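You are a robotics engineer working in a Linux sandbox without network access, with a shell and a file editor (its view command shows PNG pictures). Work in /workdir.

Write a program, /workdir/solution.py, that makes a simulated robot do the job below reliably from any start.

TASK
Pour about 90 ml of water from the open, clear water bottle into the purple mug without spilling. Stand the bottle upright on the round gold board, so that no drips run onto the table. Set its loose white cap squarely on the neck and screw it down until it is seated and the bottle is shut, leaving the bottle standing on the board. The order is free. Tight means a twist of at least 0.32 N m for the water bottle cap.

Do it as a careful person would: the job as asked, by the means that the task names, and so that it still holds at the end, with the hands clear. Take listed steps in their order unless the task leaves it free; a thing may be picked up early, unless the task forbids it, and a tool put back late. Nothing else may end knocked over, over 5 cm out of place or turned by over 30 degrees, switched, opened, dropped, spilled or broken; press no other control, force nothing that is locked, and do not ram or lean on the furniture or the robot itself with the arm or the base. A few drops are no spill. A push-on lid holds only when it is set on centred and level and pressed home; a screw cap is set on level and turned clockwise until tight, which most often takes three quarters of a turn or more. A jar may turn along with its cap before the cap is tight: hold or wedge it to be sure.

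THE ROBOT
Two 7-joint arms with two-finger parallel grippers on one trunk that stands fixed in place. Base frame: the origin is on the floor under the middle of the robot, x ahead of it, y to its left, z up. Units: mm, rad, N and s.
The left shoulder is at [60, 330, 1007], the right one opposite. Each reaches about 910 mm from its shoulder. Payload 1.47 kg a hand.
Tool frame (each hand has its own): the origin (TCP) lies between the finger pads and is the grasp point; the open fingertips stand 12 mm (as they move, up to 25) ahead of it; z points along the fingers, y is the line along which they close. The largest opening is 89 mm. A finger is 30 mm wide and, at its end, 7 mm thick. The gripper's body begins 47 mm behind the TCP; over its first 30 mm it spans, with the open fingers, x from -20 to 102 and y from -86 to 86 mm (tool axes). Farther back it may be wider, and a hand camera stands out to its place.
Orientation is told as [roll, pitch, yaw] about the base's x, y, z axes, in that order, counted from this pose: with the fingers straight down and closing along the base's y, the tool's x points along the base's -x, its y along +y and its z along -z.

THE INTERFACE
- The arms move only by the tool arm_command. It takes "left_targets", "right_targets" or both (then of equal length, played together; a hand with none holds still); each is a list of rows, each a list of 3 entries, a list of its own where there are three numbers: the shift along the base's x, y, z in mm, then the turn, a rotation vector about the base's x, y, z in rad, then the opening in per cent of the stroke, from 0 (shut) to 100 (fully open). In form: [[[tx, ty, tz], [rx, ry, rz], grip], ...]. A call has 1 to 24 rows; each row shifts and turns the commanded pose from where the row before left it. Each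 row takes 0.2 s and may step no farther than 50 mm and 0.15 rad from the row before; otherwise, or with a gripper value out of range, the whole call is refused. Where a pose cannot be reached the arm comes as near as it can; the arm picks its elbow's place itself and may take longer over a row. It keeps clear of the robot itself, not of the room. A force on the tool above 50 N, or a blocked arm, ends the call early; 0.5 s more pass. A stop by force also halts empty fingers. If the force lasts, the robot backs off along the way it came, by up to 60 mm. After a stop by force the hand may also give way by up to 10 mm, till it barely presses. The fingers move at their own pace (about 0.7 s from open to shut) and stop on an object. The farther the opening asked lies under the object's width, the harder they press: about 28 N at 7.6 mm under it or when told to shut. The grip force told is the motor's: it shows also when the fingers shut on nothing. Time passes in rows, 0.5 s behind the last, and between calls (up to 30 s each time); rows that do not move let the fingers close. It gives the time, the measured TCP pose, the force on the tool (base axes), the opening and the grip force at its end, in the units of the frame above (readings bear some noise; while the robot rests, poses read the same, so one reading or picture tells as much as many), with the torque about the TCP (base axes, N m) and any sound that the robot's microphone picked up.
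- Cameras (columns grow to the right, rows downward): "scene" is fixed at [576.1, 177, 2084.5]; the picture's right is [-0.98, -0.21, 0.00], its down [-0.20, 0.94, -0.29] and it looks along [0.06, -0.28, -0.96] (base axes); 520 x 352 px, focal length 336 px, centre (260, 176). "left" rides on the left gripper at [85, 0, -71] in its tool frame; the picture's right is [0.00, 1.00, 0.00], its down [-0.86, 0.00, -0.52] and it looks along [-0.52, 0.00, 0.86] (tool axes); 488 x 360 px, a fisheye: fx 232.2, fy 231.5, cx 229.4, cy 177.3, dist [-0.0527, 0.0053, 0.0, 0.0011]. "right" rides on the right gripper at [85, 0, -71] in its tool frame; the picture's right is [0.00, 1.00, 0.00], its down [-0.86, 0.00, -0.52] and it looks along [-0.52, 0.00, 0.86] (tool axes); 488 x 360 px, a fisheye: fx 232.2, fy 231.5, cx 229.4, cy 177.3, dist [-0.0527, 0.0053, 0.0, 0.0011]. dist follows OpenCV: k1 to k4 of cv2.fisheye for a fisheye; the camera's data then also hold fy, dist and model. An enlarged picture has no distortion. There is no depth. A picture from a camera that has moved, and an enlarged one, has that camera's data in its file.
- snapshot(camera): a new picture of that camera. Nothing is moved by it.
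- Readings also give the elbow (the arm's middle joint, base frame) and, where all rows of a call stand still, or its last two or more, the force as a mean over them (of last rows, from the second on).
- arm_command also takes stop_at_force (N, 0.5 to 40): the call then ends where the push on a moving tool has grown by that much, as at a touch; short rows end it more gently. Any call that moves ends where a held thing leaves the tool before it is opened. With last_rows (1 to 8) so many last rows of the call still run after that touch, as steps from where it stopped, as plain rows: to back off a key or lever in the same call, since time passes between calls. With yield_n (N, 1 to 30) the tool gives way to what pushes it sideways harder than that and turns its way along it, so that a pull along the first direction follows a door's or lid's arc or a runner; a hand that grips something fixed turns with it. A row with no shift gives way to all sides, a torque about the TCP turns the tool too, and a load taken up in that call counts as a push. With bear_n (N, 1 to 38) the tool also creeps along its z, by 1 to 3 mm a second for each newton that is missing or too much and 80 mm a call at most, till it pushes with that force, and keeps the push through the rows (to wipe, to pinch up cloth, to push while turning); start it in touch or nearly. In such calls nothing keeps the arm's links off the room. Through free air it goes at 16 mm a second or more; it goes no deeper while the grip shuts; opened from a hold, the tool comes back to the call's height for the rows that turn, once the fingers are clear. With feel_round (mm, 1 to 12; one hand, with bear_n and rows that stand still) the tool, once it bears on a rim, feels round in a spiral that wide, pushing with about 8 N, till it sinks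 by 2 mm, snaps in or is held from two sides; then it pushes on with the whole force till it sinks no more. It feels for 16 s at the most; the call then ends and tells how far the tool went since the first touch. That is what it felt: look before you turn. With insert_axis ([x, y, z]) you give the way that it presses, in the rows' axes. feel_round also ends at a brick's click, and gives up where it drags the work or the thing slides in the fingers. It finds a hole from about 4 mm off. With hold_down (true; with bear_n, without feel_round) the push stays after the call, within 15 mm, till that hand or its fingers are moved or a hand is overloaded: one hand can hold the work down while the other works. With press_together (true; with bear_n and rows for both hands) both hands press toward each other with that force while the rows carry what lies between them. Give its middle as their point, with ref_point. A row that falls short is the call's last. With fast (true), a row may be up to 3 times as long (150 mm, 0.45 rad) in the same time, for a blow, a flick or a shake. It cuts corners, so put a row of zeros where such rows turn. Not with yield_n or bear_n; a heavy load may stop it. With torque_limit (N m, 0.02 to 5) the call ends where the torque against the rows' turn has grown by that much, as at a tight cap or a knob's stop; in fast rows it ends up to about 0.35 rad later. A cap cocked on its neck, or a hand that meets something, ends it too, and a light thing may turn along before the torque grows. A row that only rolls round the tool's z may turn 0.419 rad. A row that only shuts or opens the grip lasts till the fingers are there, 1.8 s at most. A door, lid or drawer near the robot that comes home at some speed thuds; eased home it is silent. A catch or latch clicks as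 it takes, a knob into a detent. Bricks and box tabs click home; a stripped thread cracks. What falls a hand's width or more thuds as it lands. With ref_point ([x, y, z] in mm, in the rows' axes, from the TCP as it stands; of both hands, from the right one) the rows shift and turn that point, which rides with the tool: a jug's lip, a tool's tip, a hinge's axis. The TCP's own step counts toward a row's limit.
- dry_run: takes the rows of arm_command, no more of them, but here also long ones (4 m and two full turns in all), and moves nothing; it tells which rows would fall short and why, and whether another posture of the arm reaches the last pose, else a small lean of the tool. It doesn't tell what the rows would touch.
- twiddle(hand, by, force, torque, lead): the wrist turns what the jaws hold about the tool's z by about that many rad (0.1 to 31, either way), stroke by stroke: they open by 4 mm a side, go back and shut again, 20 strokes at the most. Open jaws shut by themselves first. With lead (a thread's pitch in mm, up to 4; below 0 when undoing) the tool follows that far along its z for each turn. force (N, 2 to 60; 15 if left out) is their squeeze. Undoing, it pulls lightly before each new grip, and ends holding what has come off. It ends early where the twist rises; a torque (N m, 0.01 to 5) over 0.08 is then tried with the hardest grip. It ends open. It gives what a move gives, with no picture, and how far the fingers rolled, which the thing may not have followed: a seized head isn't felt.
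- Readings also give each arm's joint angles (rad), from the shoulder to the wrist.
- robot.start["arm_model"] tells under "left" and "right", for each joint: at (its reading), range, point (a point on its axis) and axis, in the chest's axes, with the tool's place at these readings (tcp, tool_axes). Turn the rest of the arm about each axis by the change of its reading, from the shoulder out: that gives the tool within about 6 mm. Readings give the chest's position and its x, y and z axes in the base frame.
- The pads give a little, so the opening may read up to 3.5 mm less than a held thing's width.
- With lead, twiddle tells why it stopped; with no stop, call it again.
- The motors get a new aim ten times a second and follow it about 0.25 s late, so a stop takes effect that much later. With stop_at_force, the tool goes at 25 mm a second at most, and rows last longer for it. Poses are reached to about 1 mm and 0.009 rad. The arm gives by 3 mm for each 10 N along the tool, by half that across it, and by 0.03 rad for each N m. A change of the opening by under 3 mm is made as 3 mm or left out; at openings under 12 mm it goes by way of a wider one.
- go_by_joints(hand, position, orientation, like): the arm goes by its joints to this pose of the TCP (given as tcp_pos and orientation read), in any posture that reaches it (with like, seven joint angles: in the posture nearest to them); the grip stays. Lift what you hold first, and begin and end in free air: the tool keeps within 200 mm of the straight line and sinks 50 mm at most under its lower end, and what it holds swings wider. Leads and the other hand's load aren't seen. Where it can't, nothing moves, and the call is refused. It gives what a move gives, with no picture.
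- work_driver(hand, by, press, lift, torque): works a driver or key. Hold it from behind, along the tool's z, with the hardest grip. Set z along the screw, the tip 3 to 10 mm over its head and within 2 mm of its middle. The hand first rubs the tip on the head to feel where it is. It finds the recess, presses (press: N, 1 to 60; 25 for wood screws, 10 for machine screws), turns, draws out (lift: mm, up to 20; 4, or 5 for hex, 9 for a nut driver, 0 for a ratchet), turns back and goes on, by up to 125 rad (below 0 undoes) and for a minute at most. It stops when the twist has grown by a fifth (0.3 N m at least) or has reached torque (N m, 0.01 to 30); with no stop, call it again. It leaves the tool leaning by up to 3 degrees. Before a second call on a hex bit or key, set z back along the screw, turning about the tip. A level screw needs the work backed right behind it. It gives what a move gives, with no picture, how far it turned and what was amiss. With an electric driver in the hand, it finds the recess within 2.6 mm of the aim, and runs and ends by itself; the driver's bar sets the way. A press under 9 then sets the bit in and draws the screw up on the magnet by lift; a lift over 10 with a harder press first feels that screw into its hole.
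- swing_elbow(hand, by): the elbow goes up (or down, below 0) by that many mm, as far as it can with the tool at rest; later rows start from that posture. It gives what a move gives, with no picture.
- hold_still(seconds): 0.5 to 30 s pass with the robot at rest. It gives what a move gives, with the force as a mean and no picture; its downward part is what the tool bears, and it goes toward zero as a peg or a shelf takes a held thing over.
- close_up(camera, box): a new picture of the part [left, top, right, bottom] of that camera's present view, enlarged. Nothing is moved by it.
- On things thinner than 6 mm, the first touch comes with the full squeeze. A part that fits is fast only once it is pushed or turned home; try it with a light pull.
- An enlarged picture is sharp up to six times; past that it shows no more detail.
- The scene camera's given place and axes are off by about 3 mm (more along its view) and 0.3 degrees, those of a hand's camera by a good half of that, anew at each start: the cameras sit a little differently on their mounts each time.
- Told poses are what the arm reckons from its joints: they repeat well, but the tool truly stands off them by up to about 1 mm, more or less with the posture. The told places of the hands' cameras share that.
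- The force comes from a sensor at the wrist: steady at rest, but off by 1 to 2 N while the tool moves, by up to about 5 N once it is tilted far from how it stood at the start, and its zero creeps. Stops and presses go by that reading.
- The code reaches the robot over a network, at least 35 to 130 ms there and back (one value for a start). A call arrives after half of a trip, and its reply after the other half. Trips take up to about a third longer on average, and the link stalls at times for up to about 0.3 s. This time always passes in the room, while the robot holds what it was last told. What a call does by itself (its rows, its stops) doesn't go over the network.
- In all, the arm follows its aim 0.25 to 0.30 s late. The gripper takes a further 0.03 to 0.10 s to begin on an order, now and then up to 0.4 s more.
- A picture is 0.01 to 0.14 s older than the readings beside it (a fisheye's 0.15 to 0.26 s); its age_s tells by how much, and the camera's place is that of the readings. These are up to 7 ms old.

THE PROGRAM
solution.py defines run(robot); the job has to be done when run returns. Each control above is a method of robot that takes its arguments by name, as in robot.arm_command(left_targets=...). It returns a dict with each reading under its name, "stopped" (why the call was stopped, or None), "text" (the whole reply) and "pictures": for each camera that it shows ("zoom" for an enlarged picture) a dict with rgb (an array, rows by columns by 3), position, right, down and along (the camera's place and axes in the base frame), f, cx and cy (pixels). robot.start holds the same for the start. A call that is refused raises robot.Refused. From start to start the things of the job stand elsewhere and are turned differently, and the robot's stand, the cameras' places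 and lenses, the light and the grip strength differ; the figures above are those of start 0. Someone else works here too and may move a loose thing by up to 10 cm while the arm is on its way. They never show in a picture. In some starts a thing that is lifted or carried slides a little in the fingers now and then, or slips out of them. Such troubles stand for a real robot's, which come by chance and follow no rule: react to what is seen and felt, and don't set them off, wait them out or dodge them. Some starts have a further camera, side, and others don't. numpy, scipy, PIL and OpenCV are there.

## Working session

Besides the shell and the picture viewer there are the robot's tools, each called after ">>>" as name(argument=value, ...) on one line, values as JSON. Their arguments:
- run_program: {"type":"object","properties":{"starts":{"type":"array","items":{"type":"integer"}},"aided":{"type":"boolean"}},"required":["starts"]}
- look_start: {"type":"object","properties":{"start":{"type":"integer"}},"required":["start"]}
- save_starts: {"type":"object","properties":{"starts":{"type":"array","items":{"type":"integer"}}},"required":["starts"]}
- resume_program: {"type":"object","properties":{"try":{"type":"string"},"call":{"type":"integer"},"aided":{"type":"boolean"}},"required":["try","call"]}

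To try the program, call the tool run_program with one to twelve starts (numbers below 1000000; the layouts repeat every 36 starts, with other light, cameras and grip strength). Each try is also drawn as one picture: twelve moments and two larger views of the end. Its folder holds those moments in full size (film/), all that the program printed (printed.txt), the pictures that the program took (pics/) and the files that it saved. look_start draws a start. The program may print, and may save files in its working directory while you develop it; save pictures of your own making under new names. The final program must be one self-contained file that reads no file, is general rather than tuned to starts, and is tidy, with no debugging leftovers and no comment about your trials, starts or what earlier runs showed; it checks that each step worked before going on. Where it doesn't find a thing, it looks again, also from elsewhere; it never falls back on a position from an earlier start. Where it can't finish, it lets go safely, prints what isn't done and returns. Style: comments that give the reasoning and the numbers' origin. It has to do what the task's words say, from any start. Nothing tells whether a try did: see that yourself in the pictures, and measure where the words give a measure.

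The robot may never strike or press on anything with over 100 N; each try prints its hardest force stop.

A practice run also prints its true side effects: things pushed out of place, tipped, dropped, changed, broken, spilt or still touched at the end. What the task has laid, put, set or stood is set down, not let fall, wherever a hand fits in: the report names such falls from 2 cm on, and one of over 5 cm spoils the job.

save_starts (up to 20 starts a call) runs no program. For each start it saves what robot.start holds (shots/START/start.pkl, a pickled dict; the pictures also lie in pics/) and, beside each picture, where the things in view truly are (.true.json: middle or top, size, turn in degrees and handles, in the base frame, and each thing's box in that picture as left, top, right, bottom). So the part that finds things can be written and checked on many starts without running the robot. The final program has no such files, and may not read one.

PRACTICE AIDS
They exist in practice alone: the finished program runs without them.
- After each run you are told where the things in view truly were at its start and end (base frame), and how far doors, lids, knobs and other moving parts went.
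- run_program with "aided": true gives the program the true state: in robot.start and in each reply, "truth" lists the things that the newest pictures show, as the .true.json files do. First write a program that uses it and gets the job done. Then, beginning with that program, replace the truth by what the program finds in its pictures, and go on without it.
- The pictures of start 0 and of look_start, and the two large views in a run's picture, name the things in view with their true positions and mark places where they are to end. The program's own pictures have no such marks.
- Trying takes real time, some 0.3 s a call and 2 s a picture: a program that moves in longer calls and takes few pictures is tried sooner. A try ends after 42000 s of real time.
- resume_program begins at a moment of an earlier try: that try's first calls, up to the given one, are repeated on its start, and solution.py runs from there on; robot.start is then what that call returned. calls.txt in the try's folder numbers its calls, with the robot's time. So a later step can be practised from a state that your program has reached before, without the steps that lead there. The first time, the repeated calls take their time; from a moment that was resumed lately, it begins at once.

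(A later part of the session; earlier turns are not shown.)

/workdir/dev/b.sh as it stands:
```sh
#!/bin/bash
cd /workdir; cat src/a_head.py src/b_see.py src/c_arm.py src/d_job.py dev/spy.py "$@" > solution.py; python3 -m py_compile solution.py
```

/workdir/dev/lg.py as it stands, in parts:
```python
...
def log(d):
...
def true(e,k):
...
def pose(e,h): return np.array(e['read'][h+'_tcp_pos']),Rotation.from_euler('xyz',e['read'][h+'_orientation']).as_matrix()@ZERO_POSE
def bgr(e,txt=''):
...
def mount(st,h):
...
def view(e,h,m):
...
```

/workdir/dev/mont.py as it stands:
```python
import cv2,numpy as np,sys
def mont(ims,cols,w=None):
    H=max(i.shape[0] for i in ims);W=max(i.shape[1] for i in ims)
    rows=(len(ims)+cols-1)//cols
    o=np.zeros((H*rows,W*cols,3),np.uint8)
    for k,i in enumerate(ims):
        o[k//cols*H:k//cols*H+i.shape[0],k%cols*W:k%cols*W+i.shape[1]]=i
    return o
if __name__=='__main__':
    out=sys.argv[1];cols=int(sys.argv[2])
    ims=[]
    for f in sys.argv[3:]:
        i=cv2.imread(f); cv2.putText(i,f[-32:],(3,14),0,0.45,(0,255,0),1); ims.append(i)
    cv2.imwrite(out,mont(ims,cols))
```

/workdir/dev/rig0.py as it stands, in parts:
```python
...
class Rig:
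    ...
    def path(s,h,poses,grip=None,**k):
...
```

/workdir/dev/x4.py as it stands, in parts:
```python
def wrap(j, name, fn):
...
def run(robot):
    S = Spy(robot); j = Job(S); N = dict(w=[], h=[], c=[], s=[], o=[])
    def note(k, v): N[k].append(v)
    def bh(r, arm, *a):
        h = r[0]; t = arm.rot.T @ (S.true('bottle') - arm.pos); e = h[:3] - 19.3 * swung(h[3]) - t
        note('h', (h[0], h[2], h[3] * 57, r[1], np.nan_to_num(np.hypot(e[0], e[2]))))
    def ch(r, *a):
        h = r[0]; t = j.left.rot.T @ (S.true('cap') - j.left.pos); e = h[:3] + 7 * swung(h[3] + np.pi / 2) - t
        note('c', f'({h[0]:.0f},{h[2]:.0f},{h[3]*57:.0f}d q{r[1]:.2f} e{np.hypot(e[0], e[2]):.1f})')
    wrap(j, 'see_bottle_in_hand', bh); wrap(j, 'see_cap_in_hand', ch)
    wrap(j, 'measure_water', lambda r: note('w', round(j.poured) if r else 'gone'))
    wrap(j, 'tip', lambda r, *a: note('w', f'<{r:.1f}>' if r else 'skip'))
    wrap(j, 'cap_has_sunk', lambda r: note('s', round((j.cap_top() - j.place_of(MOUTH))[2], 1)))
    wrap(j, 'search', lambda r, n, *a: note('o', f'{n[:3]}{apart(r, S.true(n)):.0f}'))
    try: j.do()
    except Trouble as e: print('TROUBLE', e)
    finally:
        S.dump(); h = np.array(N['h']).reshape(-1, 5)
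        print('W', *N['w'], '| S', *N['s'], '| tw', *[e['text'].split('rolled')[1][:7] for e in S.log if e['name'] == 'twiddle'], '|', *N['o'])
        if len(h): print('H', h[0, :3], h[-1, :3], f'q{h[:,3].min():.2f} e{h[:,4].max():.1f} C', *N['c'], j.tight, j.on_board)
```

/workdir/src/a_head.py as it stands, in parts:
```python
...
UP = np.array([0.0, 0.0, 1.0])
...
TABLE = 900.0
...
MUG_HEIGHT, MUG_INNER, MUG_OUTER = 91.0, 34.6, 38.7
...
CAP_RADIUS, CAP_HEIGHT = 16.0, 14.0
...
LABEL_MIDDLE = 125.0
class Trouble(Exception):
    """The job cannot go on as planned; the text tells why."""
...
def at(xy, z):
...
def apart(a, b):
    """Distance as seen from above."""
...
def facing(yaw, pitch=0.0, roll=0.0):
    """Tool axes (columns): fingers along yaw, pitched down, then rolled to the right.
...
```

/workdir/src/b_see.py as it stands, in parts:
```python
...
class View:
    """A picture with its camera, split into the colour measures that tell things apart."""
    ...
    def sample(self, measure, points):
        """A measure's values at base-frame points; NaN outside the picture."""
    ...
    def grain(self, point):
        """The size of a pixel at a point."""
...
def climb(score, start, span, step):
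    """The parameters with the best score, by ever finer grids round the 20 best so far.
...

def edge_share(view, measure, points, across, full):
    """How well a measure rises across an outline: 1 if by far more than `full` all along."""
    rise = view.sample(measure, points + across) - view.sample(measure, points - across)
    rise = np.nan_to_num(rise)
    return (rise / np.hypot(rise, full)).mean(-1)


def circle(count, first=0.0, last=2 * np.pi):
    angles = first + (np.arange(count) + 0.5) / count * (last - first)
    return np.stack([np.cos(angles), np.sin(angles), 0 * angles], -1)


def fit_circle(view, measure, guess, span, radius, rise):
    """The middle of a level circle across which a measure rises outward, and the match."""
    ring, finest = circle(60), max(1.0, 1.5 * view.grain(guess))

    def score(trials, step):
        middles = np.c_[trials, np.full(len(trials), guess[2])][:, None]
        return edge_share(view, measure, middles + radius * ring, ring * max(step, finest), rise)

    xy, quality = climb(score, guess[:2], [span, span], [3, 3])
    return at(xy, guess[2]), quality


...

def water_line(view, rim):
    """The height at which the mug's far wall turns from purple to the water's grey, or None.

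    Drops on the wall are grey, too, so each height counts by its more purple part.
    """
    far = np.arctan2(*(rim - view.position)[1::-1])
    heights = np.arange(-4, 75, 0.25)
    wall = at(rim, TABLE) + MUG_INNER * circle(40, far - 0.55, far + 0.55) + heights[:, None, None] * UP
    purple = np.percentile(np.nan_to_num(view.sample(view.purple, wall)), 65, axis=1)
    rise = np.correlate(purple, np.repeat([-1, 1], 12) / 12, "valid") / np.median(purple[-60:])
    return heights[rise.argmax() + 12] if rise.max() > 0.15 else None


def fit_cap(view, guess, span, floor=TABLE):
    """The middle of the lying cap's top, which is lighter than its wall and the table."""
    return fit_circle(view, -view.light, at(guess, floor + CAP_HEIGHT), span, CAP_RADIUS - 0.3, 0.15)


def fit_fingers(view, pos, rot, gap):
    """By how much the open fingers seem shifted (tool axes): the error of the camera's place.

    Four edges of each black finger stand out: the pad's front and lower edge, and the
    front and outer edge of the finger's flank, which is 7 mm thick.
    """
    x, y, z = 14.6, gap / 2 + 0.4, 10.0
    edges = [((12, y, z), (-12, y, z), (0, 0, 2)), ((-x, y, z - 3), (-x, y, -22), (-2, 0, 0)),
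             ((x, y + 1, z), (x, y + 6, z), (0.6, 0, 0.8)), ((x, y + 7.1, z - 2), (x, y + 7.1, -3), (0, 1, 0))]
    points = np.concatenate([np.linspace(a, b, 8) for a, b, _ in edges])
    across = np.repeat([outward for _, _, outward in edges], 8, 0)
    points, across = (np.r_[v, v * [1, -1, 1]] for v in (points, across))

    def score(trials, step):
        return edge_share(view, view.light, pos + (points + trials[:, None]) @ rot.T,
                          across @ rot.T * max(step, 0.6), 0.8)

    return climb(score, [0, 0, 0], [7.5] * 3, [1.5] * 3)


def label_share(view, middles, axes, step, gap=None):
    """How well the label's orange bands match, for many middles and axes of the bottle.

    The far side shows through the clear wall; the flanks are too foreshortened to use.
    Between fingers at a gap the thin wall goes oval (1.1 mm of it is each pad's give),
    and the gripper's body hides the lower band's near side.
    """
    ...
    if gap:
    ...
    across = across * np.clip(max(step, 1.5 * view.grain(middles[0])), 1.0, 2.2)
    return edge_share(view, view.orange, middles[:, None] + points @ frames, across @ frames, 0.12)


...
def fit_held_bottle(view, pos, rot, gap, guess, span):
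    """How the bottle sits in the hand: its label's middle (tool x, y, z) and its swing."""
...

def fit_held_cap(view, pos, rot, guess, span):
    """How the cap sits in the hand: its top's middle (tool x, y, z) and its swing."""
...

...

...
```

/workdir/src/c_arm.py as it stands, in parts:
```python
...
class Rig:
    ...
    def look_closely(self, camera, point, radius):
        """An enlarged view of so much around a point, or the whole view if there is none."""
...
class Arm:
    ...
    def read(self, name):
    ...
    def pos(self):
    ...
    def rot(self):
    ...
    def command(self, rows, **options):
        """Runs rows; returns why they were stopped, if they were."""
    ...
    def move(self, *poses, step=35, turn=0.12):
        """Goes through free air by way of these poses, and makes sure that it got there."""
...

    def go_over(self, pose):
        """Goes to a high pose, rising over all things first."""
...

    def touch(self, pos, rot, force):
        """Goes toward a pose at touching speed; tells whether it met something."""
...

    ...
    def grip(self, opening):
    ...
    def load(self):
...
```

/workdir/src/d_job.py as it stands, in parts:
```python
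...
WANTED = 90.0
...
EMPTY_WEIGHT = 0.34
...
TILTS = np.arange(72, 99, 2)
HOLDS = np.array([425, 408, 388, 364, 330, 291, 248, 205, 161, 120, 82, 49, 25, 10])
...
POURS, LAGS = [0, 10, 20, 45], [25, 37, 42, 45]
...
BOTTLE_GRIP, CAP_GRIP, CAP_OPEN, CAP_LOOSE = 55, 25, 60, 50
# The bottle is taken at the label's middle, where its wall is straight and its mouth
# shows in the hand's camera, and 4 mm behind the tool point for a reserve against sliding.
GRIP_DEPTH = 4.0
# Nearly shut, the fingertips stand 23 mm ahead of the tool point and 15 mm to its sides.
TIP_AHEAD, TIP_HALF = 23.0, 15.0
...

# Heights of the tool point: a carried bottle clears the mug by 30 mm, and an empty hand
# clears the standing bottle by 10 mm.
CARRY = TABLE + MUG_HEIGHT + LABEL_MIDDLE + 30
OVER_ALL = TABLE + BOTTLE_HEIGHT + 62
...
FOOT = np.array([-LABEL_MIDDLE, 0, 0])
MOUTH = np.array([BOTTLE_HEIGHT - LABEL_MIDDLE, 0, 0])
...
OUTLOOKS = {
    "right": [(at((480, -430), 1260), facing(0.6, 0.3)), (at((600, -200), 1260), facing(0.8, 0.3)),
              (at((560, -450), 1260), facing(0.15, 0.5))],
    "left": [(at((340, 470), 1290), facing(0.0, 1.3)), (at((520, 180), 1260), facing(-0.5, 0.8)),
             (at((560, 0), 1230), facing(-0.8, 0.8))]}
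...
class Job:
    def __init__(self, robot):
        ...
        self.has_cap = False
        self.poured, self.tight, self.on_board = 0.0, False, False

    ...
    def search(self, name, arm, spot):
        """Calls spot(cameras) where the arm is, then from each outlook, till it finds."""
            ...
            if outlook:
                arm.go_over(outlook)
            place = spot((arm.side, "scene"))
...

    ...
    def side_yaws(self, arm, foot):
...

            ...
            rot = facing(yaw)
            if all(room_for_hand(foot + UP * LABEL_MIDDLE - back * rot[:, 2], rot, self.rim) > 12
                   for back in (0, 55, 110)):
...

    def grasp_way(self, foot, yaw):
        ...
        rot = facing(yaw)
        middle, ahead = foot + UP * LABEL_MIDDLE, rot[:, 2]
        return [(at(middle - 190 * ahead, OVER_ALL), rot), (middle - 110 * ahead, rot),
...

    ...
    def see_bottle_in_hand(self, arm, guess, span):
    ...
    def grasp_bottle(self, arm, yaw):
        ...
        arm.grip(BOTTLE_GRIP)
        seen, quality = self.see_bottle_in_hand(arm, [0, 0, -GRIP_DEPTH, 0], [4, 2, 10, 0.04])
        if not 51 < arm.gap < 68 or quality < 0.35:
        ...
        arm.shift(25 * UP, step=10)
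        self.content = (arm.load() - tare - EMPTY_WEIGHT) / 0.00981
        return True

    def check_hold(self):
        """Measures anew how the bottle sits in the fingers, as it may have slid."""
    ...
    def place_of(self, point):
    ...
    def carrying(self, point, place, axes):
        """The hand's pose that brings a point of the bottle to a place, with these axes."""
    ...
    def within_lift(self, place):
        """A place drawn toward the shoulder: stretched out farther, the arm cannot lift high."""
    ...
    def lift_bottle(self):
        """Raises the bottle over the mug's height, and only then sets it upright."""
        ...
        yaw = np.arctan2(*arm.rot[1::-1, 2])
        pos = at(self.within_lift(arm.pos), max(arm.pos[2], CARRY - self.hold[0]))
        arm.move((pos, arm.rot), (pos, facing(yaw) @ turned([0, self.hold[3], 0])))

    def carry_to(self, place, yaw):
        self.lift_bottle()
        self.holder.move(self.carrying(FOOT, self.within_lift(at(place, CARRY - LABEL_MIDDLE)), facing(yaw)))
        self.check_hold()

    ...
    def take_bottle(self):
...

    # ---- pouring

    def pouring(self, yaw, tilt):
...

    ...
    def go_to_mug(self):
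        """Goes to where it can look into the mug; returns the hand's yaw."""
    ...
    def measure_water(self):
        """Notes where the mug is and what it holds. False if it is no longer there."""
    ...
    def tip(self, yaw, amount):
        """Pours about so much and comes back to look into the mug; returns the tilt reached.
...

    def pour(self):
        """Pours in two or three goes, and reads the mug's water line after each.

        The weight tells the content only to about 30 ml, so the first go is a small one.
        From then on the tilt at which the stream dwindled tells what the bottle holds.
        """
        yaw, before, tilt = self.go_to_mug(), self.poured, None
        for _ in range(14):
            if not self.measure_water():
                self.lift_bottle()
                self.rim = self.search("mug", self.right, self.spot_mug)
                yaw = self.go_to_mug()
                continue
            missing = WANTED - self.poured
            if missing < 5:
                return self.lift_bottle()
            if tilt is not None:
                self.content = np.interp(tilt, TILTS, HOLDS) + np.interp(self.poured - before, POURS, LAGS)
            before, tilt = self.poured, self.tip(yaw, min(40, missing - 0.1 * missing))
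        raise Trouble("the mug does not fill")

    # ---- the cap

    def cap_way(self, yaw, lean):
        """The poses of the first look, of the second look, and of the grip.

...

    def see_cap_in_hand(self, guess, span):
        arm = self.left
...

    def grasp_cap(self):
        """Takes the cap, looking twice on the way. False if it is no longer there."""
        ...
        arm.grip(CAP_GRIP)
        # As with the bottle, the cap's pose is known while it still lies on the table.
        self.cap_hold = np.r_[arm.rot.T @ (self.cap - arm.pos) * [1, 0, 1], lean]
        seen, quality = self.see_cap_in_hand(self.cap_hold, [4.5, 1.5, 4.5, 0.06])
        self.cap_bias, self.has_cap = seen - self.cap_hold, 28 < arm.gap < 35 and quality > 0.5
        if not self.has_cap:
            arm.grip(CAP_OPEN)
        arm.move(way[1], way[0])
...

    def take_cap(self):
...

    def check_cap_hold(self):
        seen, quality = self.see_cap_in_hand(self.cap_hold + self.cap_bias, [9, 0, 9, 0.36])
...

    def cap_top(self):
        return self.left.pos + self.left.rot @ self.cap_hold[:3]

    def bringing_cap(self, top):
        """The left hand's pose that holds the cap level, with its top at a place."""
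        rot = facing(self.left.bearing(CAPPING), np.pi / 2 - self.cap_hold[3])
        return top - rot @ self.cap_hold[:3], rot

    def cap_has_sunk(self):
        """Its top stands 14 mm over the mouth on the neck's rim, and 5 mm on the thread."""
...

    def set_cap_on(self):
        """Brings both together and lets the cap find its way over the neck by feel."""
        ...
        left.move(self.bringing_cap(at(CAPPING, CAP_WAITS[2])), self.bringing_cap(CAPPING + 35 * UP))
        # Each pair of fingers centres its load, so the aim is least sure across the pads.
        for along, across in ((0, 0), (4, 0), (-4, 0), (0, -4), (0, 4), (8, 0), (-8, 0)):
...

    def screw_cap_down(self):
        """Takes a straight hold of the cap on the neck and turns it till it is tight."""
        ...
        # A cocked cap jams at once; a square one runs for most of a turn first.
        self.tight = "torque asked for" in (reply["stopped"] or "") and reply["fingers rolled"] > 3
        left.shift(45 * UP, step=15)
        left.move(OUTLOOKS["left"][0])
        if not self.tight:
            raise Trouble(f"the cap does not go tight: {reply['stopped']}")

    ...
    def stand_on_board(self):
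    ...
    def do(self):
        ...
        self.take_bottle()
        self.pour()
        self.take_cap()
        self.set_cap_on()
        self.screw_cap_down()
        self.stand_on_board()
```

```bash
cd /workdir && python3 - <<'E'
def sub(s, a, b, n=1):
    assert s.count(a) >= 1, a
    return s.replace(a, b)
p='src/b_see.py'; s=open(p).read()
s=s[:s.index('def fit_held_cap')]
a=s.index('def edge_share'); b=s.index('def circle(')
s=s[:a]+'''def edge_rises(view, measure, points, across, full):
    """How a measure rises across an outline, point by point: near 1 if by far more than `full`."""
    rise = view.sample(measure, points + across) - view.sample(measure, points - across)
    rise = np.nan_to_num(rise)
    return rise / np.hypot(rise, full)


'''+s[b:]
a=s.index('def fit_circle'); b=s.index('def water_line')
s=s[:a]+'''def fit_circle(view, guess, span, radius, rate):
    """The middle of a level circle, and how well it matches by rate(points, outward)."""
    ring, finest = circle(60), max(0.7, 1.5 * view.grain(guess))

    def score(trials, step):
        middles = np.c_[trials, np.full(len(trials), guess[2])][:, None]
        return rate(middles + radius * ring, ring * max(step, finest)).mean(-1)

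    xy, quality = climb(score, guess[:2], [span, span], [2, 2])
    return at(xy, guess[2]), quality


def fit_rim(view, guess, span):
    """The middle of the mug's rim, which is white round the purple inside."""
    rim, quality = fit_circle(view, at(guess, TABLE + MUG_HEIGHT), span, MUG_INNER,
                              lambda points, outward: edge_rises(view, view.light, points, outward, 0.6))
    inside = view.sample(view.purple, rim + 25 * circle(30)[None])
    return rim, quality * (np.mean(inside > 0.03) > 0.4)


'''+s[b:]
a=s.index('def fit_cap'); b=s.index('def fit_fingers')
s=s[:a]+'''def fit_cap(view, guess, span, floor=TABLE):
    """The middle of the lying cap's top, which is mostly lighter than its wall and the table.

    Against the steel's glare it is the darker one, so a stretch of the outline counts
    that way round too, if for a little less.
    """
    def rate(points, outward):
        rises = edge_rises(view, view.light, points, -outward, 0.12).reshape(len(points), -1, 5).mean(-1)
        return np.maximum(rises, -0.7 * rises)

    return fit_circle(view, at(guess, floor + CAP_HEIGHT), span, CAP_RADIUS - 0.3, rate)


'''+s[b:]
s=sub(s,'''        return edge_share(view, view.light, pos + (points + trials[:, None]) @ rot.T,
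                          across @ rot.T * max(step, 0.6), 0.8)''','''        return edge_rises(view, view.light, pos + (points + trials[:, None]) @ rot.T,
                          across @ rot.T * max(step, 0.6), 0.8).mean(-1)''')
s=sub(s,'''    return edge_share(view, view.orange, middles[:, None] + points @ frames, across @ frames, 0.12)''','''    return edge_rises(view, view.orange, middles[:, None] + points @ frames, across @ frames, 0.12).mean(-1)''')
open(p,'w').write(s)

p='src/c_arm.py'; s=open(p).read()
a=s.index('    def go_over'); b=s.index('    def touch')
s=s[:a]+s[b:]
open(p,'w').write(s)

p='src/d_job.py'; s=open(p).read()
s=s.replace('.go_over(','.move(')
s=sub(s,'''# The bottle is taken at the label's middle, where its wall is straight and its mouth
# shows in the hand's camera, and 4 mm behind the tool point for a reserve against sliding.
GRIP_DEPTH = 4.0
''','''# The bottle is taken 40 mm under its shoulder and 4 mm behind the tool point, so that it
# may slide a good way before it comes loose or its label leaves the camera's view.
GRIP_HEIGHT, GRIP_DEPTH = 110.0, 4.0
GOOD_HOLD = np.array([LABEL_MIDDLE - GRIP_HEIGHT, 0, -GRIP_DEPTH, 0])
''')
s=sub(s,'CARRY = TABLE + MUG_HEIGHT + LABEL_MIDDLE + 30','CARRY = TABLE + MUG_HEIGHT + GRIP_HEIGHT + 40')
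s=sub(s,'clears the mug by 30 mm','clears the mug by 40 mm')
s=sub(s,'foot + UP * LABEL_MIDDLE - back','foot + UP * GRIP_HEIGHT - back')
s=sub(s,'middle, ahead = foot + UP * LABEL_MIDDLE, rot[:, 2]','middle, ahead = foot + UP * GRIP_HEIGHT, rot[:, 2]')
s=sub(s,'self.see_bottle_in_hand(arm, [0, 0, -GRIP_DEPTH, 0], [4, 2, 10, 0.04])','self.see_bottle_in_hand(arm, GOOD_HOLD, [4, 2, 10, 0.04])')
s=sub(s,'''        self.content = (arm.load() - tare - EMPTY_WEIGHT) / 0.00981
''','''        if self.content is None:
            # The weight is good to 50 ml or so. Erring high makes the first pour too small.
            self.content = (arm.load() - tare - EMPTY_WEIGHT) / 0.00981 + 25
''')
s=sub(s,"self.poured, self.tight, self.on_board = 0.0, False, False","self.content = None     # what the bottle is thought to hold\n        self.poured, self.tight, self.on_board = 0.0, False, False")
s=sub(s,'max(arm.pos[2], CARRY - self.hold[0])','max(arm.pos[2], CARRY)')
s=sub(s,'''        self.holder.move(self.carrying(FOOT, self.within_lift(at(place, CARRY - LABEL_MIDDLE)), facing(yaw)))
''','''        pos, rot = self.carrying(FOOT, at(place, TABLE), facing(yaw))
        self.holder.move((self.within_lift(at(pos, CARRY)), rot))
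''')
s=sub(s,'''    # ---- pouring
''','''    def hold_is_poor(self):
        """Past 14 mm or 7 degrees, one more slide could bring the neck against the camera."""
        slid = np.abs(self.hold - GOOD_HOLD)
        return max(slid[0], slid[2]) > 14 or slid[3] > 0.12

    def renew_hold(self):
        self.stand_on_board()
        self.take_bottle()

    # ---- pouring
''')
a=s.index('    def pour(self):'); b=s.index('    # ---- the cap')
s=s[:a]+'''    def pour(self):
        """Pours in a few goes, and reads the mug's water line after each.

        Once water has run, the tilt at which it dwindled tells what the bottle holds.
        """
        yaw, before, tilt = self.go_to_mug(), self.poured, None
        for _ in range(16):
            if not self.measure_water():
                self.lift_bottle()
                self.rim = self.search("mug", self.right, self.spot_mug)
                yaw = self.go_to_mug()
                continue
            if tilt is not None:
                self.content = np.interp(tilt, TILTS, HOLDS) + np.interp(self.poured - before, POURS, LAGS)
            missing, before, tilt = WANTED - self.poured, self.poured, None
            if missing < 5:
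                return self.lift_bottle()
            if self.hold_is_poor():
                self.renew_hold()
                yaw = self.go_to_mug()
            else:
                tilt = self.tip(yaw, min(45, 0.95 * missing))
        raise Trouble("the mug does not fill")

'''+s[b:]
a=s.index('    def see_cap_in_hand'); b=s.index('    def grasp_cap')
s=s[:a]+s[b:]
a=s.index("        # As with the bottle, the cap's pose"); b=s.index('        if not self.has_cap:\n            arm.grip(CAP_OPEN)')
s=s[:a]+'''        self.cap_hold, self.cap_lean = arm.rot.T @ (self.cap - arm.pos) * [1, 0, 1], lean
        self.has_cap = 28 < arm.gap < 35
'''+s[b:]
a=s.index('    def check_cap_hold'); b=s.index('    def cap_top')
s=s[:a]+s[b:]
s=s.replace('self.cap_hold[:3]','self.cap_hold').replace('self.cap_hold[3]','self.cap_lean')
a=s.index('    def cap_has_sunk'); b=s.index('    def set_cap_on')
s=s[:a]+'''    def feel_cap_on(self, aim):
        """Lowers the cap onto the neck and circles till it sinks; tells whether it did.

        Its top stands 14 mm over the mouth while it rests on the neck's rim, and 5 mm once
        it rests on the thread.
        """
        left = self.left
        left.move(self.bringing_cap(aim + (CAP_HEIGHT + 7) * UP), step=15)
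        if not left.touch(*self.bringing_cap(aim - 2 * UP), 4):
            return False
        high = (self.cap_top() - self.place_of(MOUTH))[2]
        caught = left.command([[[0, 0, 0], [0, 0, 0], CAP_GRIP]] * 2,
                              bear_n=8, feel_round=5, insert_axis=[0, 0, -1])
        sank = -self.rig.reading.get("the left tool went since the first touch", [0, 0, 0])[2]
        self.note = (round(high, 1), sank, (caught or '')[28:45], self.rig.reading.get("the left tool went since the first touch"))
        return "held from two sides" in (caught or "") and (sank > 6 or high < 8)

'''+s[b:]
a=s.index("        # Each pair of fingers centres"); b=s.index('    def screw_cap_down')
s=s[:a]+'''        # Each pair of fingers centres its load, so the aim is least sure along the right hand.
        for along in (0, 5, -5):
            self.check_hold()
            aim = self.place_of(MOUTH) + along * facing(yaw)[:, 2]
            if self.feel_cap_on(aim):
                return
            left.move(self.bringing_cap(at(self.cap_top(), aim[2] + CAP_HEIGHT + 12)), step=10)
        raise Trouble("the cap does not go over the neck")

'''+s[b:]
s=sub(s,'reply["fingers rolled"] > 3\n','reply["fingers rolled"] > 3.8\n')
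s=sub(s,'''        left.move(OUTLOOKS["left"][0])
        if not self.tight''','''        left.move(OUTLOOKS["left"][0])
        self.rig.look_closely("right", self.place_of(MOUTH) - 8 * UP, 28)
        if not self.tight''')
s=sub(s,'''        self.pour()
        self.take_cap()''','''        self.pour()
        self.check_hold()
        if self.hold_is_poor():
            self.renew_hold()
        self.take_cap()''')
open(p,'w').write(s)

p='dev/x4.py'; s=open(p).read()
a=s.index('    def ch('); b=s.index("    wrap(j, 'measure_water'")
s=s[:a]+"    wrap(j, 'see_bottle_in_hand', bh); wrap(j, 'renew_hold', lambda r: note('w', 'RENEW'))\n"+s[b:]
s=sub(s,"wrap(j, 'cap_has_sunk', lambda r: note('s', round((j.cap_top() - j.place_of(MOUTH))[2], 1)))","wrap(j, 'feel_cap_on', lambda r, *a: note('s', '%s %s %s' % (j.note[0], j.note[3], 'ok' if r else 'NO ' + j.note[2])))")
s=sub(s,"e['text'].split('rolled')[1][:7]","e['text'].split('rolled: ')[1][:4]")
s=sub(s,"e{h[:,4].max():.1f} C', *N['c'],","e{h[:,4].max():.1f}',")
open(p,'w').write(s)
E
dev/b.sh dev/x4.py
cat > dev/w10.py <<'E'
import sys; sys.path.insert(0,'/workdir/dev')
from lg import *
good=[];bad=[]
for d in sorted(glob.glob('runs/01[2345]_start*'))+sorted(glob.glob('runs/009_start*')):
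    if not os.path.exists(d+'/log.pkl'): continue
    L=log(d)
    for i,e in enumerate(L):
        if e['name']=='close_up' and ({'cap_is_there','spot_cap'}&set(e['stack'])):
            v=View(e['pic']); C=true(L[-1] if np.isnan(true(e,'cap')[0]) and d[5:8] in('009','014') else e,'cap')
            if np.isnan(C[0]): continue
            a=v.axes[2]; g=v.position+a*(914-v.position[2])/a[2]
            c,q=fit_cap(v,g,24); (good if apart(c,C)<8 else bad).append((round(q,2),d[5:],i,e['args']['camera'],round(apart(g,C))))
print(len(good),sorted(good)[:8]); print(len(bad),sorted(bad)[::-1][:8])
E
python3 dev/w10.py
```

```text
Traceback (most recent call last):
  File "/workdir/dev/w10.py", line 8, in <module>
    if e['name']=='close_up' and ({'cap_is_there','spot_cap'}&set(e['stack'])):
       ~^^^^^^^^
TypeError: tuple indices must be integers or slices, not str
```

>>> run_program(starts=[0,3,6,7,8,15,31,19], aided=true)

```text
start 0: the program ran to its end; ended at 170 s after 102 calls; force stops 0; side effects: none; picture: runs/017_start0/film.png
truly, at the start (base frame, mm): water bottle middle [520.0, 235.0, 1006.0], turned -71.0 degrees; purple mug middle [606.0, -446.0, 946.0], turned -161.0 degrees; gold cake board middle [867.0, -63.0, 901.0], turned 20.0 degrees; water bottle cap middle [588.0, -118.0, 907.0], turned 0.0 degrees
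truly, at the end (base frame, mm): water bottle middle [871.0, -65.0, 1009.0], turned -119.0 degrees; purple mug middle [606.0, -446.0, 946.0], turned -161.0 degrees; gold cake board middle [867.0, -63.0, 901.0], turned 20.0 degrees; water bottle cap middle [871.0, -65.0, 1110.0], turned 70.0 degrees; shaker lid middle [335.0, 780.0, 1093.0], turned 0.0 degrees; shaker cup middle [335.0, 780.0, 1005.0], turned 0.0 degrees
truly, parts that move: gas lighter trigger slides from 0 (shut) to 6 (open) mm: -0 at the start, -0 to -0 on the way, -0 at the end
W 0 <89.1> 29 <91.6> 75 <91.9> 87 | S 12.3 [-1.0, -1.2, -8.3] ok | tw 4.67 | boa5 mug2 cap4 bot7 boa5 boa5
H [14.6 -7.  -0.1] [  8.  -13.3  -2.1] q0.55 e2.4 True True

start 3: the program ran to its end; ended at 154 s after 81 calls; force stops 0; side effects: water bottle is still touched; water bottle/cap is still touched; picture: runs/017_start3/film.png
truly, at the start (base frame, mm): water bottle middle [705.0, 263.0, 1006.0], turned 88.0 degrees; purple mug middle [675.0, -356.0, 946.0], turned -61.0 degrees; gold cake board middle [778.0, 79.0, 901.0], turned 175.0 degrees; water bottle cap middle [588.0, -68.0, 907.0], turned 0.0 degrees
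truly, at the end (base frame, mm): water bottle middle [504.0, 110.0, 1037.0], turned 96.0 degrees; purple mug middle [675.0, -356.0, 946.0], turned -61.0 degrees; gold cake board middle [778.0, 79.0, 901.0], turned 175.0 degrees; water bottle cap middle [502.0, 92.0, 1161.0], turned 6.0 degrees
truly, parts that move: gas lighter trigger slides from 0 (shut) to 6 (open) mm: -0 at the start, -0 to -0 on the way, -0 at the end
TROUBLE the cap does not go over the neck
W 0 <89.6> 40 <92.1> 89 | S 4.7 [1.4, -1.4, 0.6] NO  13.5 [-4.0, -3.4, 0.8] NO  12.9 [2.5, -2.9, -0.1] NO  | tw | boa2 mug2 cap1 bot2
H [15.1 -6.2 -0.1] [ -0.2 -12.9  -6.9] q0.36 e2.7 False False

start 6: the program ran to its end; ended at 153 s after 94 calls; force stops 0; side effects: none; picture: runs/017_start6/film.png
truly, at the start (base frame, mm): water bottle middle [712.0, 257.0, 1006.0], turned 50.0 degrees; purple mug middle [856.0, -502.0, 946.0], turned 21.0 degrees; gold cake board middle [862.0, -56.0, 901.0], turned 90.0 degrees; water bottle cap middle [638.0, -118.0, 907.0], turned 0.0 degrees
truly, at the end (base frame, mm): water bottle middle [864.0, -55.0, 1009.0], turned 20.0 degrees; purple mug middle [856.0, -502.0, 946.0], turned 21.0 degrees; gold cake board middle [862.0, -56.0, 901.0], turned 90.0 degrees; water bottle cap middle [864.0, -55.0, 1110.0], turned 75.0 degrees; shaker lid middle [385.0, 780.0, 1093.0], turned 0.0 degrees; shaker cup middle [385.0, 780.0, 1005.0], turned 0.0 degrees
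truly, parts that move: gas lighter trigger slides from 0 (shut) to 6 (open) mm: -0 at the start, -0 to -0 on the way, -0 at the end
W 0 <87.6> 71 <88.4> 92 | S 13.8 [0.4, -0.3, -6.8] ok | tw 4.60 | boa2 mug3 cap2 bot1 boa2 boa2
H [14.4  1.4  0. ] [14.8  1.4 -0.5] q0.61 e1.3 True True

start 7: the program ran to its end; ended at 148 s after 89 calls; force stops 0; side effects: water bottle/cap tipped; water bottle/cap on the floor; water bottle is still touched; picture: runs/017_start7/film.png
truly, at the start (base frame, mm): water bottle middle [597.0, 143.0, 1006.0], turned -10.0 degrees; purple mug middle [739.0, -191.0, 946.0], turned 63.0 degrees; gold cake board middle [814.0, 26.0, 901.0], turned 178.0 degrees; water bottle cap middle [638.0, -68.0, 907.0], turned 0.0 degrees
truly, at the end (base frame, mm): water bottle middle [505.0, 110.0, 1038.0], turned -7.0 degrees; purple mug middle [739.0, -191.0, 946.0], turned 63.0 degrees; gold cake board middle [814.0, 26.0, 901.0], turned 178.0 degrees; shaker lid middle [385.0, 830.0, 1093.0], turned 0.0 degrees
TROUBLE the cap does not go tight: the jaws are shut, and hold nothing
W 0 <89.1> 35 <91.5> 84 <91.1> 90 | S 19.1 [1.6, -4.7, 0.7] NO  25.5 [4.1, 1.9, -7.0] ok | tw 0.0
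 | boa6 mug2 cap2 bot2
H [16.8 -7.9  0.1] [-19.1   2.8   5.3] q0.32 e15.4 False False

start 8: the program ran to its end; ended at 179 s after 100 calls; force stops 0; side effects: water bottle is still touched; picture: runs/017_start8/film.png
truly, at the start (base frame, mm): water bottle middle [665.0, 185.0, 1006.0], turned 3.0 degrees; purple mug middle [553.0, -398.0, 946.0], turned -5.0 degrees; gold cake board middle [954.0, -196.0, 901.0], turned -162.0 degrees
truly, at the end (base frame, mm): water bottle middle [505.0, 107.0, 1031.0], turned 19.0 degrees; purple mug middle [553.0, -398.0, 946.0], turned -5.0 degrees; gold cake board middle [954.0, -196.0, 901.0], turned -162.0 degrees; water bottle cap middle [571.0, 244.0, 907.0], turned 13.0 degrees; shaker lid middle [335.0, 780.0, 1093.0], turned 0.0 degrees; clear cake dome middle [782.0, 422.0, 949.0], turned 0.0 degrees; shaker cup middle [335.0, 780.0, 1005.0], turned 0.0 degrees; chocolate cake middle [782.0, 422.0, 934.0], turned 0.0 degrees; black cake base middle [782.0, 422.0, 910.0], turned 0.0 degrees
truly, parts that move: gas lighter trigger slides from 0 (shut) to 6 (open) mm: -0 at the start, -0 to -0 on the way, -0 at the end
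TROUBLE the cap does not go tight: the jaws are shut, and hold nothing
W 0 <86.5> 14 <88.9> 61 <90.0> 83 <89.8> 88 | S 21.8 [-4.9, -3.0, 0.6] NO  21.8 [-4.9, -3.0, 0.6] NO  17.7 [3.6, 12.2, -31.4] ok | tw 0.0
 | boa7 mug2 capnan bot11
H [14.9 -3.6 -0.6] [-10.4  14.6   7.3] q0.37 e24.3 False False

start 15: the program ran to its end; ended at 83 s after 61 calls; force stops 0; side effects: water bottle is still touched; picture: runs/017_start15/film.png
truly, at the start (base frame, mm): water bottle middle [699.0, 218.0, 1006.0], turned 58.0 degrees; purple mug middle [473.0, -173.0, 946.0], turned 71.0 degrees; gold cake board middle [901.0, -58.0, 901.0], turned -78.0 degrees; water bottle cap middle [538.0, -68.0, 907.0], turned 0.0 degrees
truly, at the end (base frame, mm): water bottle middle [830.0, -83.0, 1111.0], turned 18.0 degrees; purple mug middle [473.0, -173.0, 946.0], turned 71.0 degrees; gold cake board middle [901.0, -58.0, 901.0], turned -78.0 degrees; water bottle cap middle [538.0, -68.0, 907.0], turned 0.0 degrees; gas lighter middle [966.0, 262.0, 910.0], turned 104.0 degrees; gas lighter trigger middle [956.0, 242.0, 910.0], slid to -0.0 (shut 0.0, open 6.0); shaker lid middle [285.0, 830.0, 1093.0], turned 0.0 degrees
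truly, parts that move: gas lighter trigger slides from 0 (shut) to 6 (open) mm: -0 at the start, -0 to -0 on the way, -0 at the end
TROUBLE the bottle is not to be seen in the hand
W 0 <85.7> 32 <87.8> 76 <88.2> 88 | S | tw | boa4 mug6 cap2 bot3 boa4
H [17.1 -5.4 -0.1] [ -9.9 -12.6  -8.7] q0.19 e8.6 False False

start 31: the program ran to its end; ended at 222 s after 110 calls; force stops 0; side effects: mug is still touched; picture: runs/017_start31/film.png
truly, at the start (base frame, mm): water bottle middle [614.0, 55.0, 1006.0], turned 2.0 degrees; purple mug middle [528.0, -254.0, 946.0], turned -171.0 degrees; gold cake board middle [803.0, 13.0, 901.0], turned -179.0 degrees
truly, at the end (base frame, mm): water bottle middle [809.0, 17.0, 1009.0], turned 16.0 degrees; purple mug middle [523.0, -257.0, 946.0], turned -175.0 degrees; gold cake board middle [803.0, 13.0, 901.0], turned -180.0 degrees; water bottle cap middle [809.0, 17.0, 1110.0], turned 106.0 degrees; gas lighter middle [966.0, 262.0, 910.0], turned 104.0 degrees; gas lighter trigger middle [956.0, 242.0, 910.0], slid to -0.0 (shut 0.0, open 6.0); shaker lid middle [285.0, 830.0, 1093.0], turned 0.0 degrees
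truly, parts that move: gas lighter trigger slides from 0 (shut) to 6 (open) mm: -0 at the start, -0 to -0 on the way, -0 at the end
TROUBLE the right arm was stopped: stopped in row 6 (right hand): the arm was blocked; the commanded pose is now the measured one
W 0 <86.8> 0 <89.8> 53 <91.5> 87 | S 5.3 [-2.4, -1.1, 0.3] NO  14.0 [-3.6, -4.1, 0.3] NO  13.5 [2.0, 6.0, -7.8] ok | tw 4.60 | boa6 mug1 capnan bot2 boa9
H [15.2 -3.5 -0.4] [15.1 -3.2  0.1] q0.64 e1.8 True False

start 19: the program ran to its end; ended at 204 s after 136 calls; force stops 0; side effects: water bottle is still touched; water bottle/cap is still touched; picture: runs/017_start19/film.png
truly, at the start (base frame, mm): water bottle middle [581.0, 421.0, 1006.0], turned 117.0 degrees; purple mug middle [678.0, -242.0, 946.0], turned 11.0 degrees; gold cake board middle [613.0, 132.0, 901.0], turned 127.0 degrees; water bottle cap middle [588.0, -68.0, 907.0], turned 0.0 degrees
truly, at the end (base frame, mm): water bottle middle [504.0, 110.0, 1039.0], turned 96.0 degrees; purple mug middle [678.0, -242.0, 946.0], turned 11.0 degrees; gold cake board middle [664.0, 157.0, 901.0], turned 127.0 degrees; water bottle cap middle [507.0, 105.0, 1162.0], turned 11.0 degrees
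TROUBLE the cap does not go over the neck
W 0 <84.9> 19 <87.2> 61 <88.1> 87 | S 5.1 [-0.5, -2.9, -0.7] NO  14.0 [4.3, 1.7, -0.4] NO  13.5 [4.6, 2.0, 0.0] NO  | tw | boa4 mug2 cap3 bot5 bot3
H [15.4 -5.6  0. ] [12.6 -3.2 -1.1] q0.59 e1.8 False False
```

```bash
cd /workdir && cat > dev/w8.py <<'E'
import sys; sys.path.insert(0,'/workdir/dev')
from lg import *
ims=[]
for s in (7,8,15,3):
    L=log(f'runs/017_start{s}'); st=pickle.load(open(f'shots/{s}/start.pkl','rb')); m=mount(st,'right'); o=[]; sel=[]
    for i,e in enumerate(L):
        if e['name']=='snapshot' and 'see_bottle_in_hand' in e['stack'] and e['args']['camera']=='right':
            p,R=pose(e,'right'); h,q=fit_held_bottle(view(e,'right',m),p,R,e['read']['right_finger_gap'],[5,0,-6,0],[16,2,12,.2]); t=R.T@(true(e,'bottle')-p)+[19.3,0,0]
            print(s,i,e['t'],e['stack'][4][:8],t[[0,2]],'tilt',e['T']['water bottle']['tilt'],'fit',(h*[1,1,1,57])[[0,2,3]],round(q,2),e['read']['right_finger_gap']); sel.append(i)
    ims+= [bgr(L[i],f'{s} {i}') for i in (sel[0],sel[-3],sel[-1])]
cv2.imwrite('dev/m1.png',mont(ims,3))
E
python3 dev/w8.py
```

```text
7 16 18.2 take_bot [15.4 -7.7] tilt 0 fit [16.8 -7.9  0.1] 0.69 57.1
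7 23 26.4 carry_to [10.2 -8.1] tilt 1 fit [11.  -9.  -0.9] 0.64 57.1
7 28 31.7 tip [ 9.5 -8. ] tilt 66 fit [10.2 -8.4 -1.5] 0.62 57.6
7 36 47.6 tip [  3.3 -10.4] tilt 66 fit [  4.3 -12.1  -3.3] 0.43 57.1
7 44 62.6 tip [  3.4 -10.4] tilt 66 fit [  3.6 -11.4  -3.8] 0.44 56.9
7 52 78.2 do [ 2.9 -9.9] tilt 1 fit [  4.8 -12.6  -2.5] 0.48 56.9
7 55 81.9 carry_to [ -9.9 -11.2] tilt 1 fit [ -8.4 -14.8  -6.4] 0.35 56.9
7 70 101.3 carry_to [-10.  -11.4] tilt 3 fit [ -7.9 -14.9  -5.4] 0.34 56.9
7 73 104.6 set_cap_ [-10.  -10.8] tilt 2 fit [-12.4  -8.2  -0.9] 0.33 56.9
7 78 125.5 set_cap_ [-10.1 -11.6] tilt 2 fit [ -5.6 -18.7  -7.4] 0.32 56.9
8 15 17.4 take_bot [15.6 -3.6] tilt 0 fit [14.9 -3.6 -0.6] 0.71 59.2
8 22 27.6 carry_to [11.  -5.4] tilt 1 fit [11.2 -5.8 -1. ] 0.7 58.8
8 27 32.5 tip [10.  -5.9] tilt 66 fit [10.2 -6.6 -2.5] 0.62 58.8
8 35 47.9 tip [10.4 -5.8] tilt 66 fit [10.2 -6.6 -2.6] 0.63 58.8
8 43 63.4 tip [ 9.7 -7.2] tilt 66 fit [10.3 -8.6 -2.8] 0.6 58.0
8 51 78.9 tip [10.2 -6.9] tilt 66 fit [11.5 -9.4 -2.1] 0.61 58.0
8 59 96.6 do [ 7.1 -7.1] tilt 5 fit [ 7.7 -9.6 -6.6] 0.53 58.0
8 62 99.6 carry_to [ 7.6 -6.8] tilt 0 fit [ 7.5 -9.3 -7. ] 0.53 58.0
8 77 121.0 carry_to [ 7.9 -6.8] tilt 0 fit [ 8.1 -9.6 -6.5] 0.54 58.0
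8 80 124.5 set_cap_ [ 1.2 -7.1] tilt 2 fit [  1.4 -10.3  -7.3] 0.38 58.0
8 85 145.5 set_cap_ [ 1.3 -7.5] tilt 2 fit [-7.   6.2  1.1] 0.38 58.0
8 89 150.1 set_cap_ [ 0.7 -7.9] tilt 1 fit [  2.  -12.4  -9.3] 0.38 58.0
15 15 17.6 take_bot [15.6 -4.3] tilt 0 fit [17.1 -5.4 -0.1] 0.7 55.7
15 22 26.8 carry_to [ 4.4 -5.7] tilt 3 fit [ 5.3 -7.2 -2.8] 0.67 55.7
15 27 31.3 tip [ 4.6 -5.5] tilt 66 fit [ 5.4 -7.9 -2.2] 0.56 55.7
15 35 44.9 tip [ 4.7 -6.5] tilt 66 fit [ 5.2 -7.8 -2.4] 0.58 55.7
15 43 58.4 tip [-2.6 -8.7] tilt 66 fit [ -1.2 -11.1  -4.6] 0.38 55.7
15 51 73.6 do [-5.  -7.5] tilt 4 fit [-9.9 -1.9 -4.2] 0.34 55.2
15 56 80.0 carry_to [-12.   -7.4] tilt 5 fit [ -7.  -17.2 -12.3] 0.21 55.2
15 60 82.8 carry_to [-11.8  -7.8] tilt 1 fit [-10.1 -12.4  -8.9] 0.19 55.2
3 18 17.5 take_bot [15.2 -5.4] tilt 0 fit [15.  -6.2 -0.1] 0.69 57.6
3 25 27.0 carry_to [ 5.  -7.7] tilt 2 fit [ 5.6 -8.9 -1.7] 0.61 56.8
3 30 31.6 tip [ 5.2 -7.7] tilt 66 fit [ 5.2 -8.9 -1.7] 0.51 57.2
3 38 45.2 tip [ 4.6 -7. ] tilt 66 fit [ 5.8 -9.4 -1.2] 0.52 57.2
3 46 60.4 do [ 4.8 -7.5] tilt 0 fit [ 5.6 -8.9 -1.6] 0.6 56.8
3 49 63.3 carry_to [ 4.4 -7.9] tilt 0 fit [ 4.8 -8.3 -2.4] 0.61 56.8
3 63 84.3 carry_to [-1.1 -8.8] tilt 1 fit [ -0.1 -10.7  -2.7] 0.44 56.8
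3 66 87.7 set_cap_ [-0.5 -8.3] tilt 1 fit [ -0.4 -10.4  -3. ] 0.43 56.8
3 71 110.5 set_cap_ [-1.5 -8.7] tilt 0 fit [ -0.5 -10.6  -2.6] 0.43 56.8
3 76 132.5 set_cap_ [-1.9 -8.5] tilt 2 fit [ -0.6 -12.6  -7.1] 0.36 56.8
```

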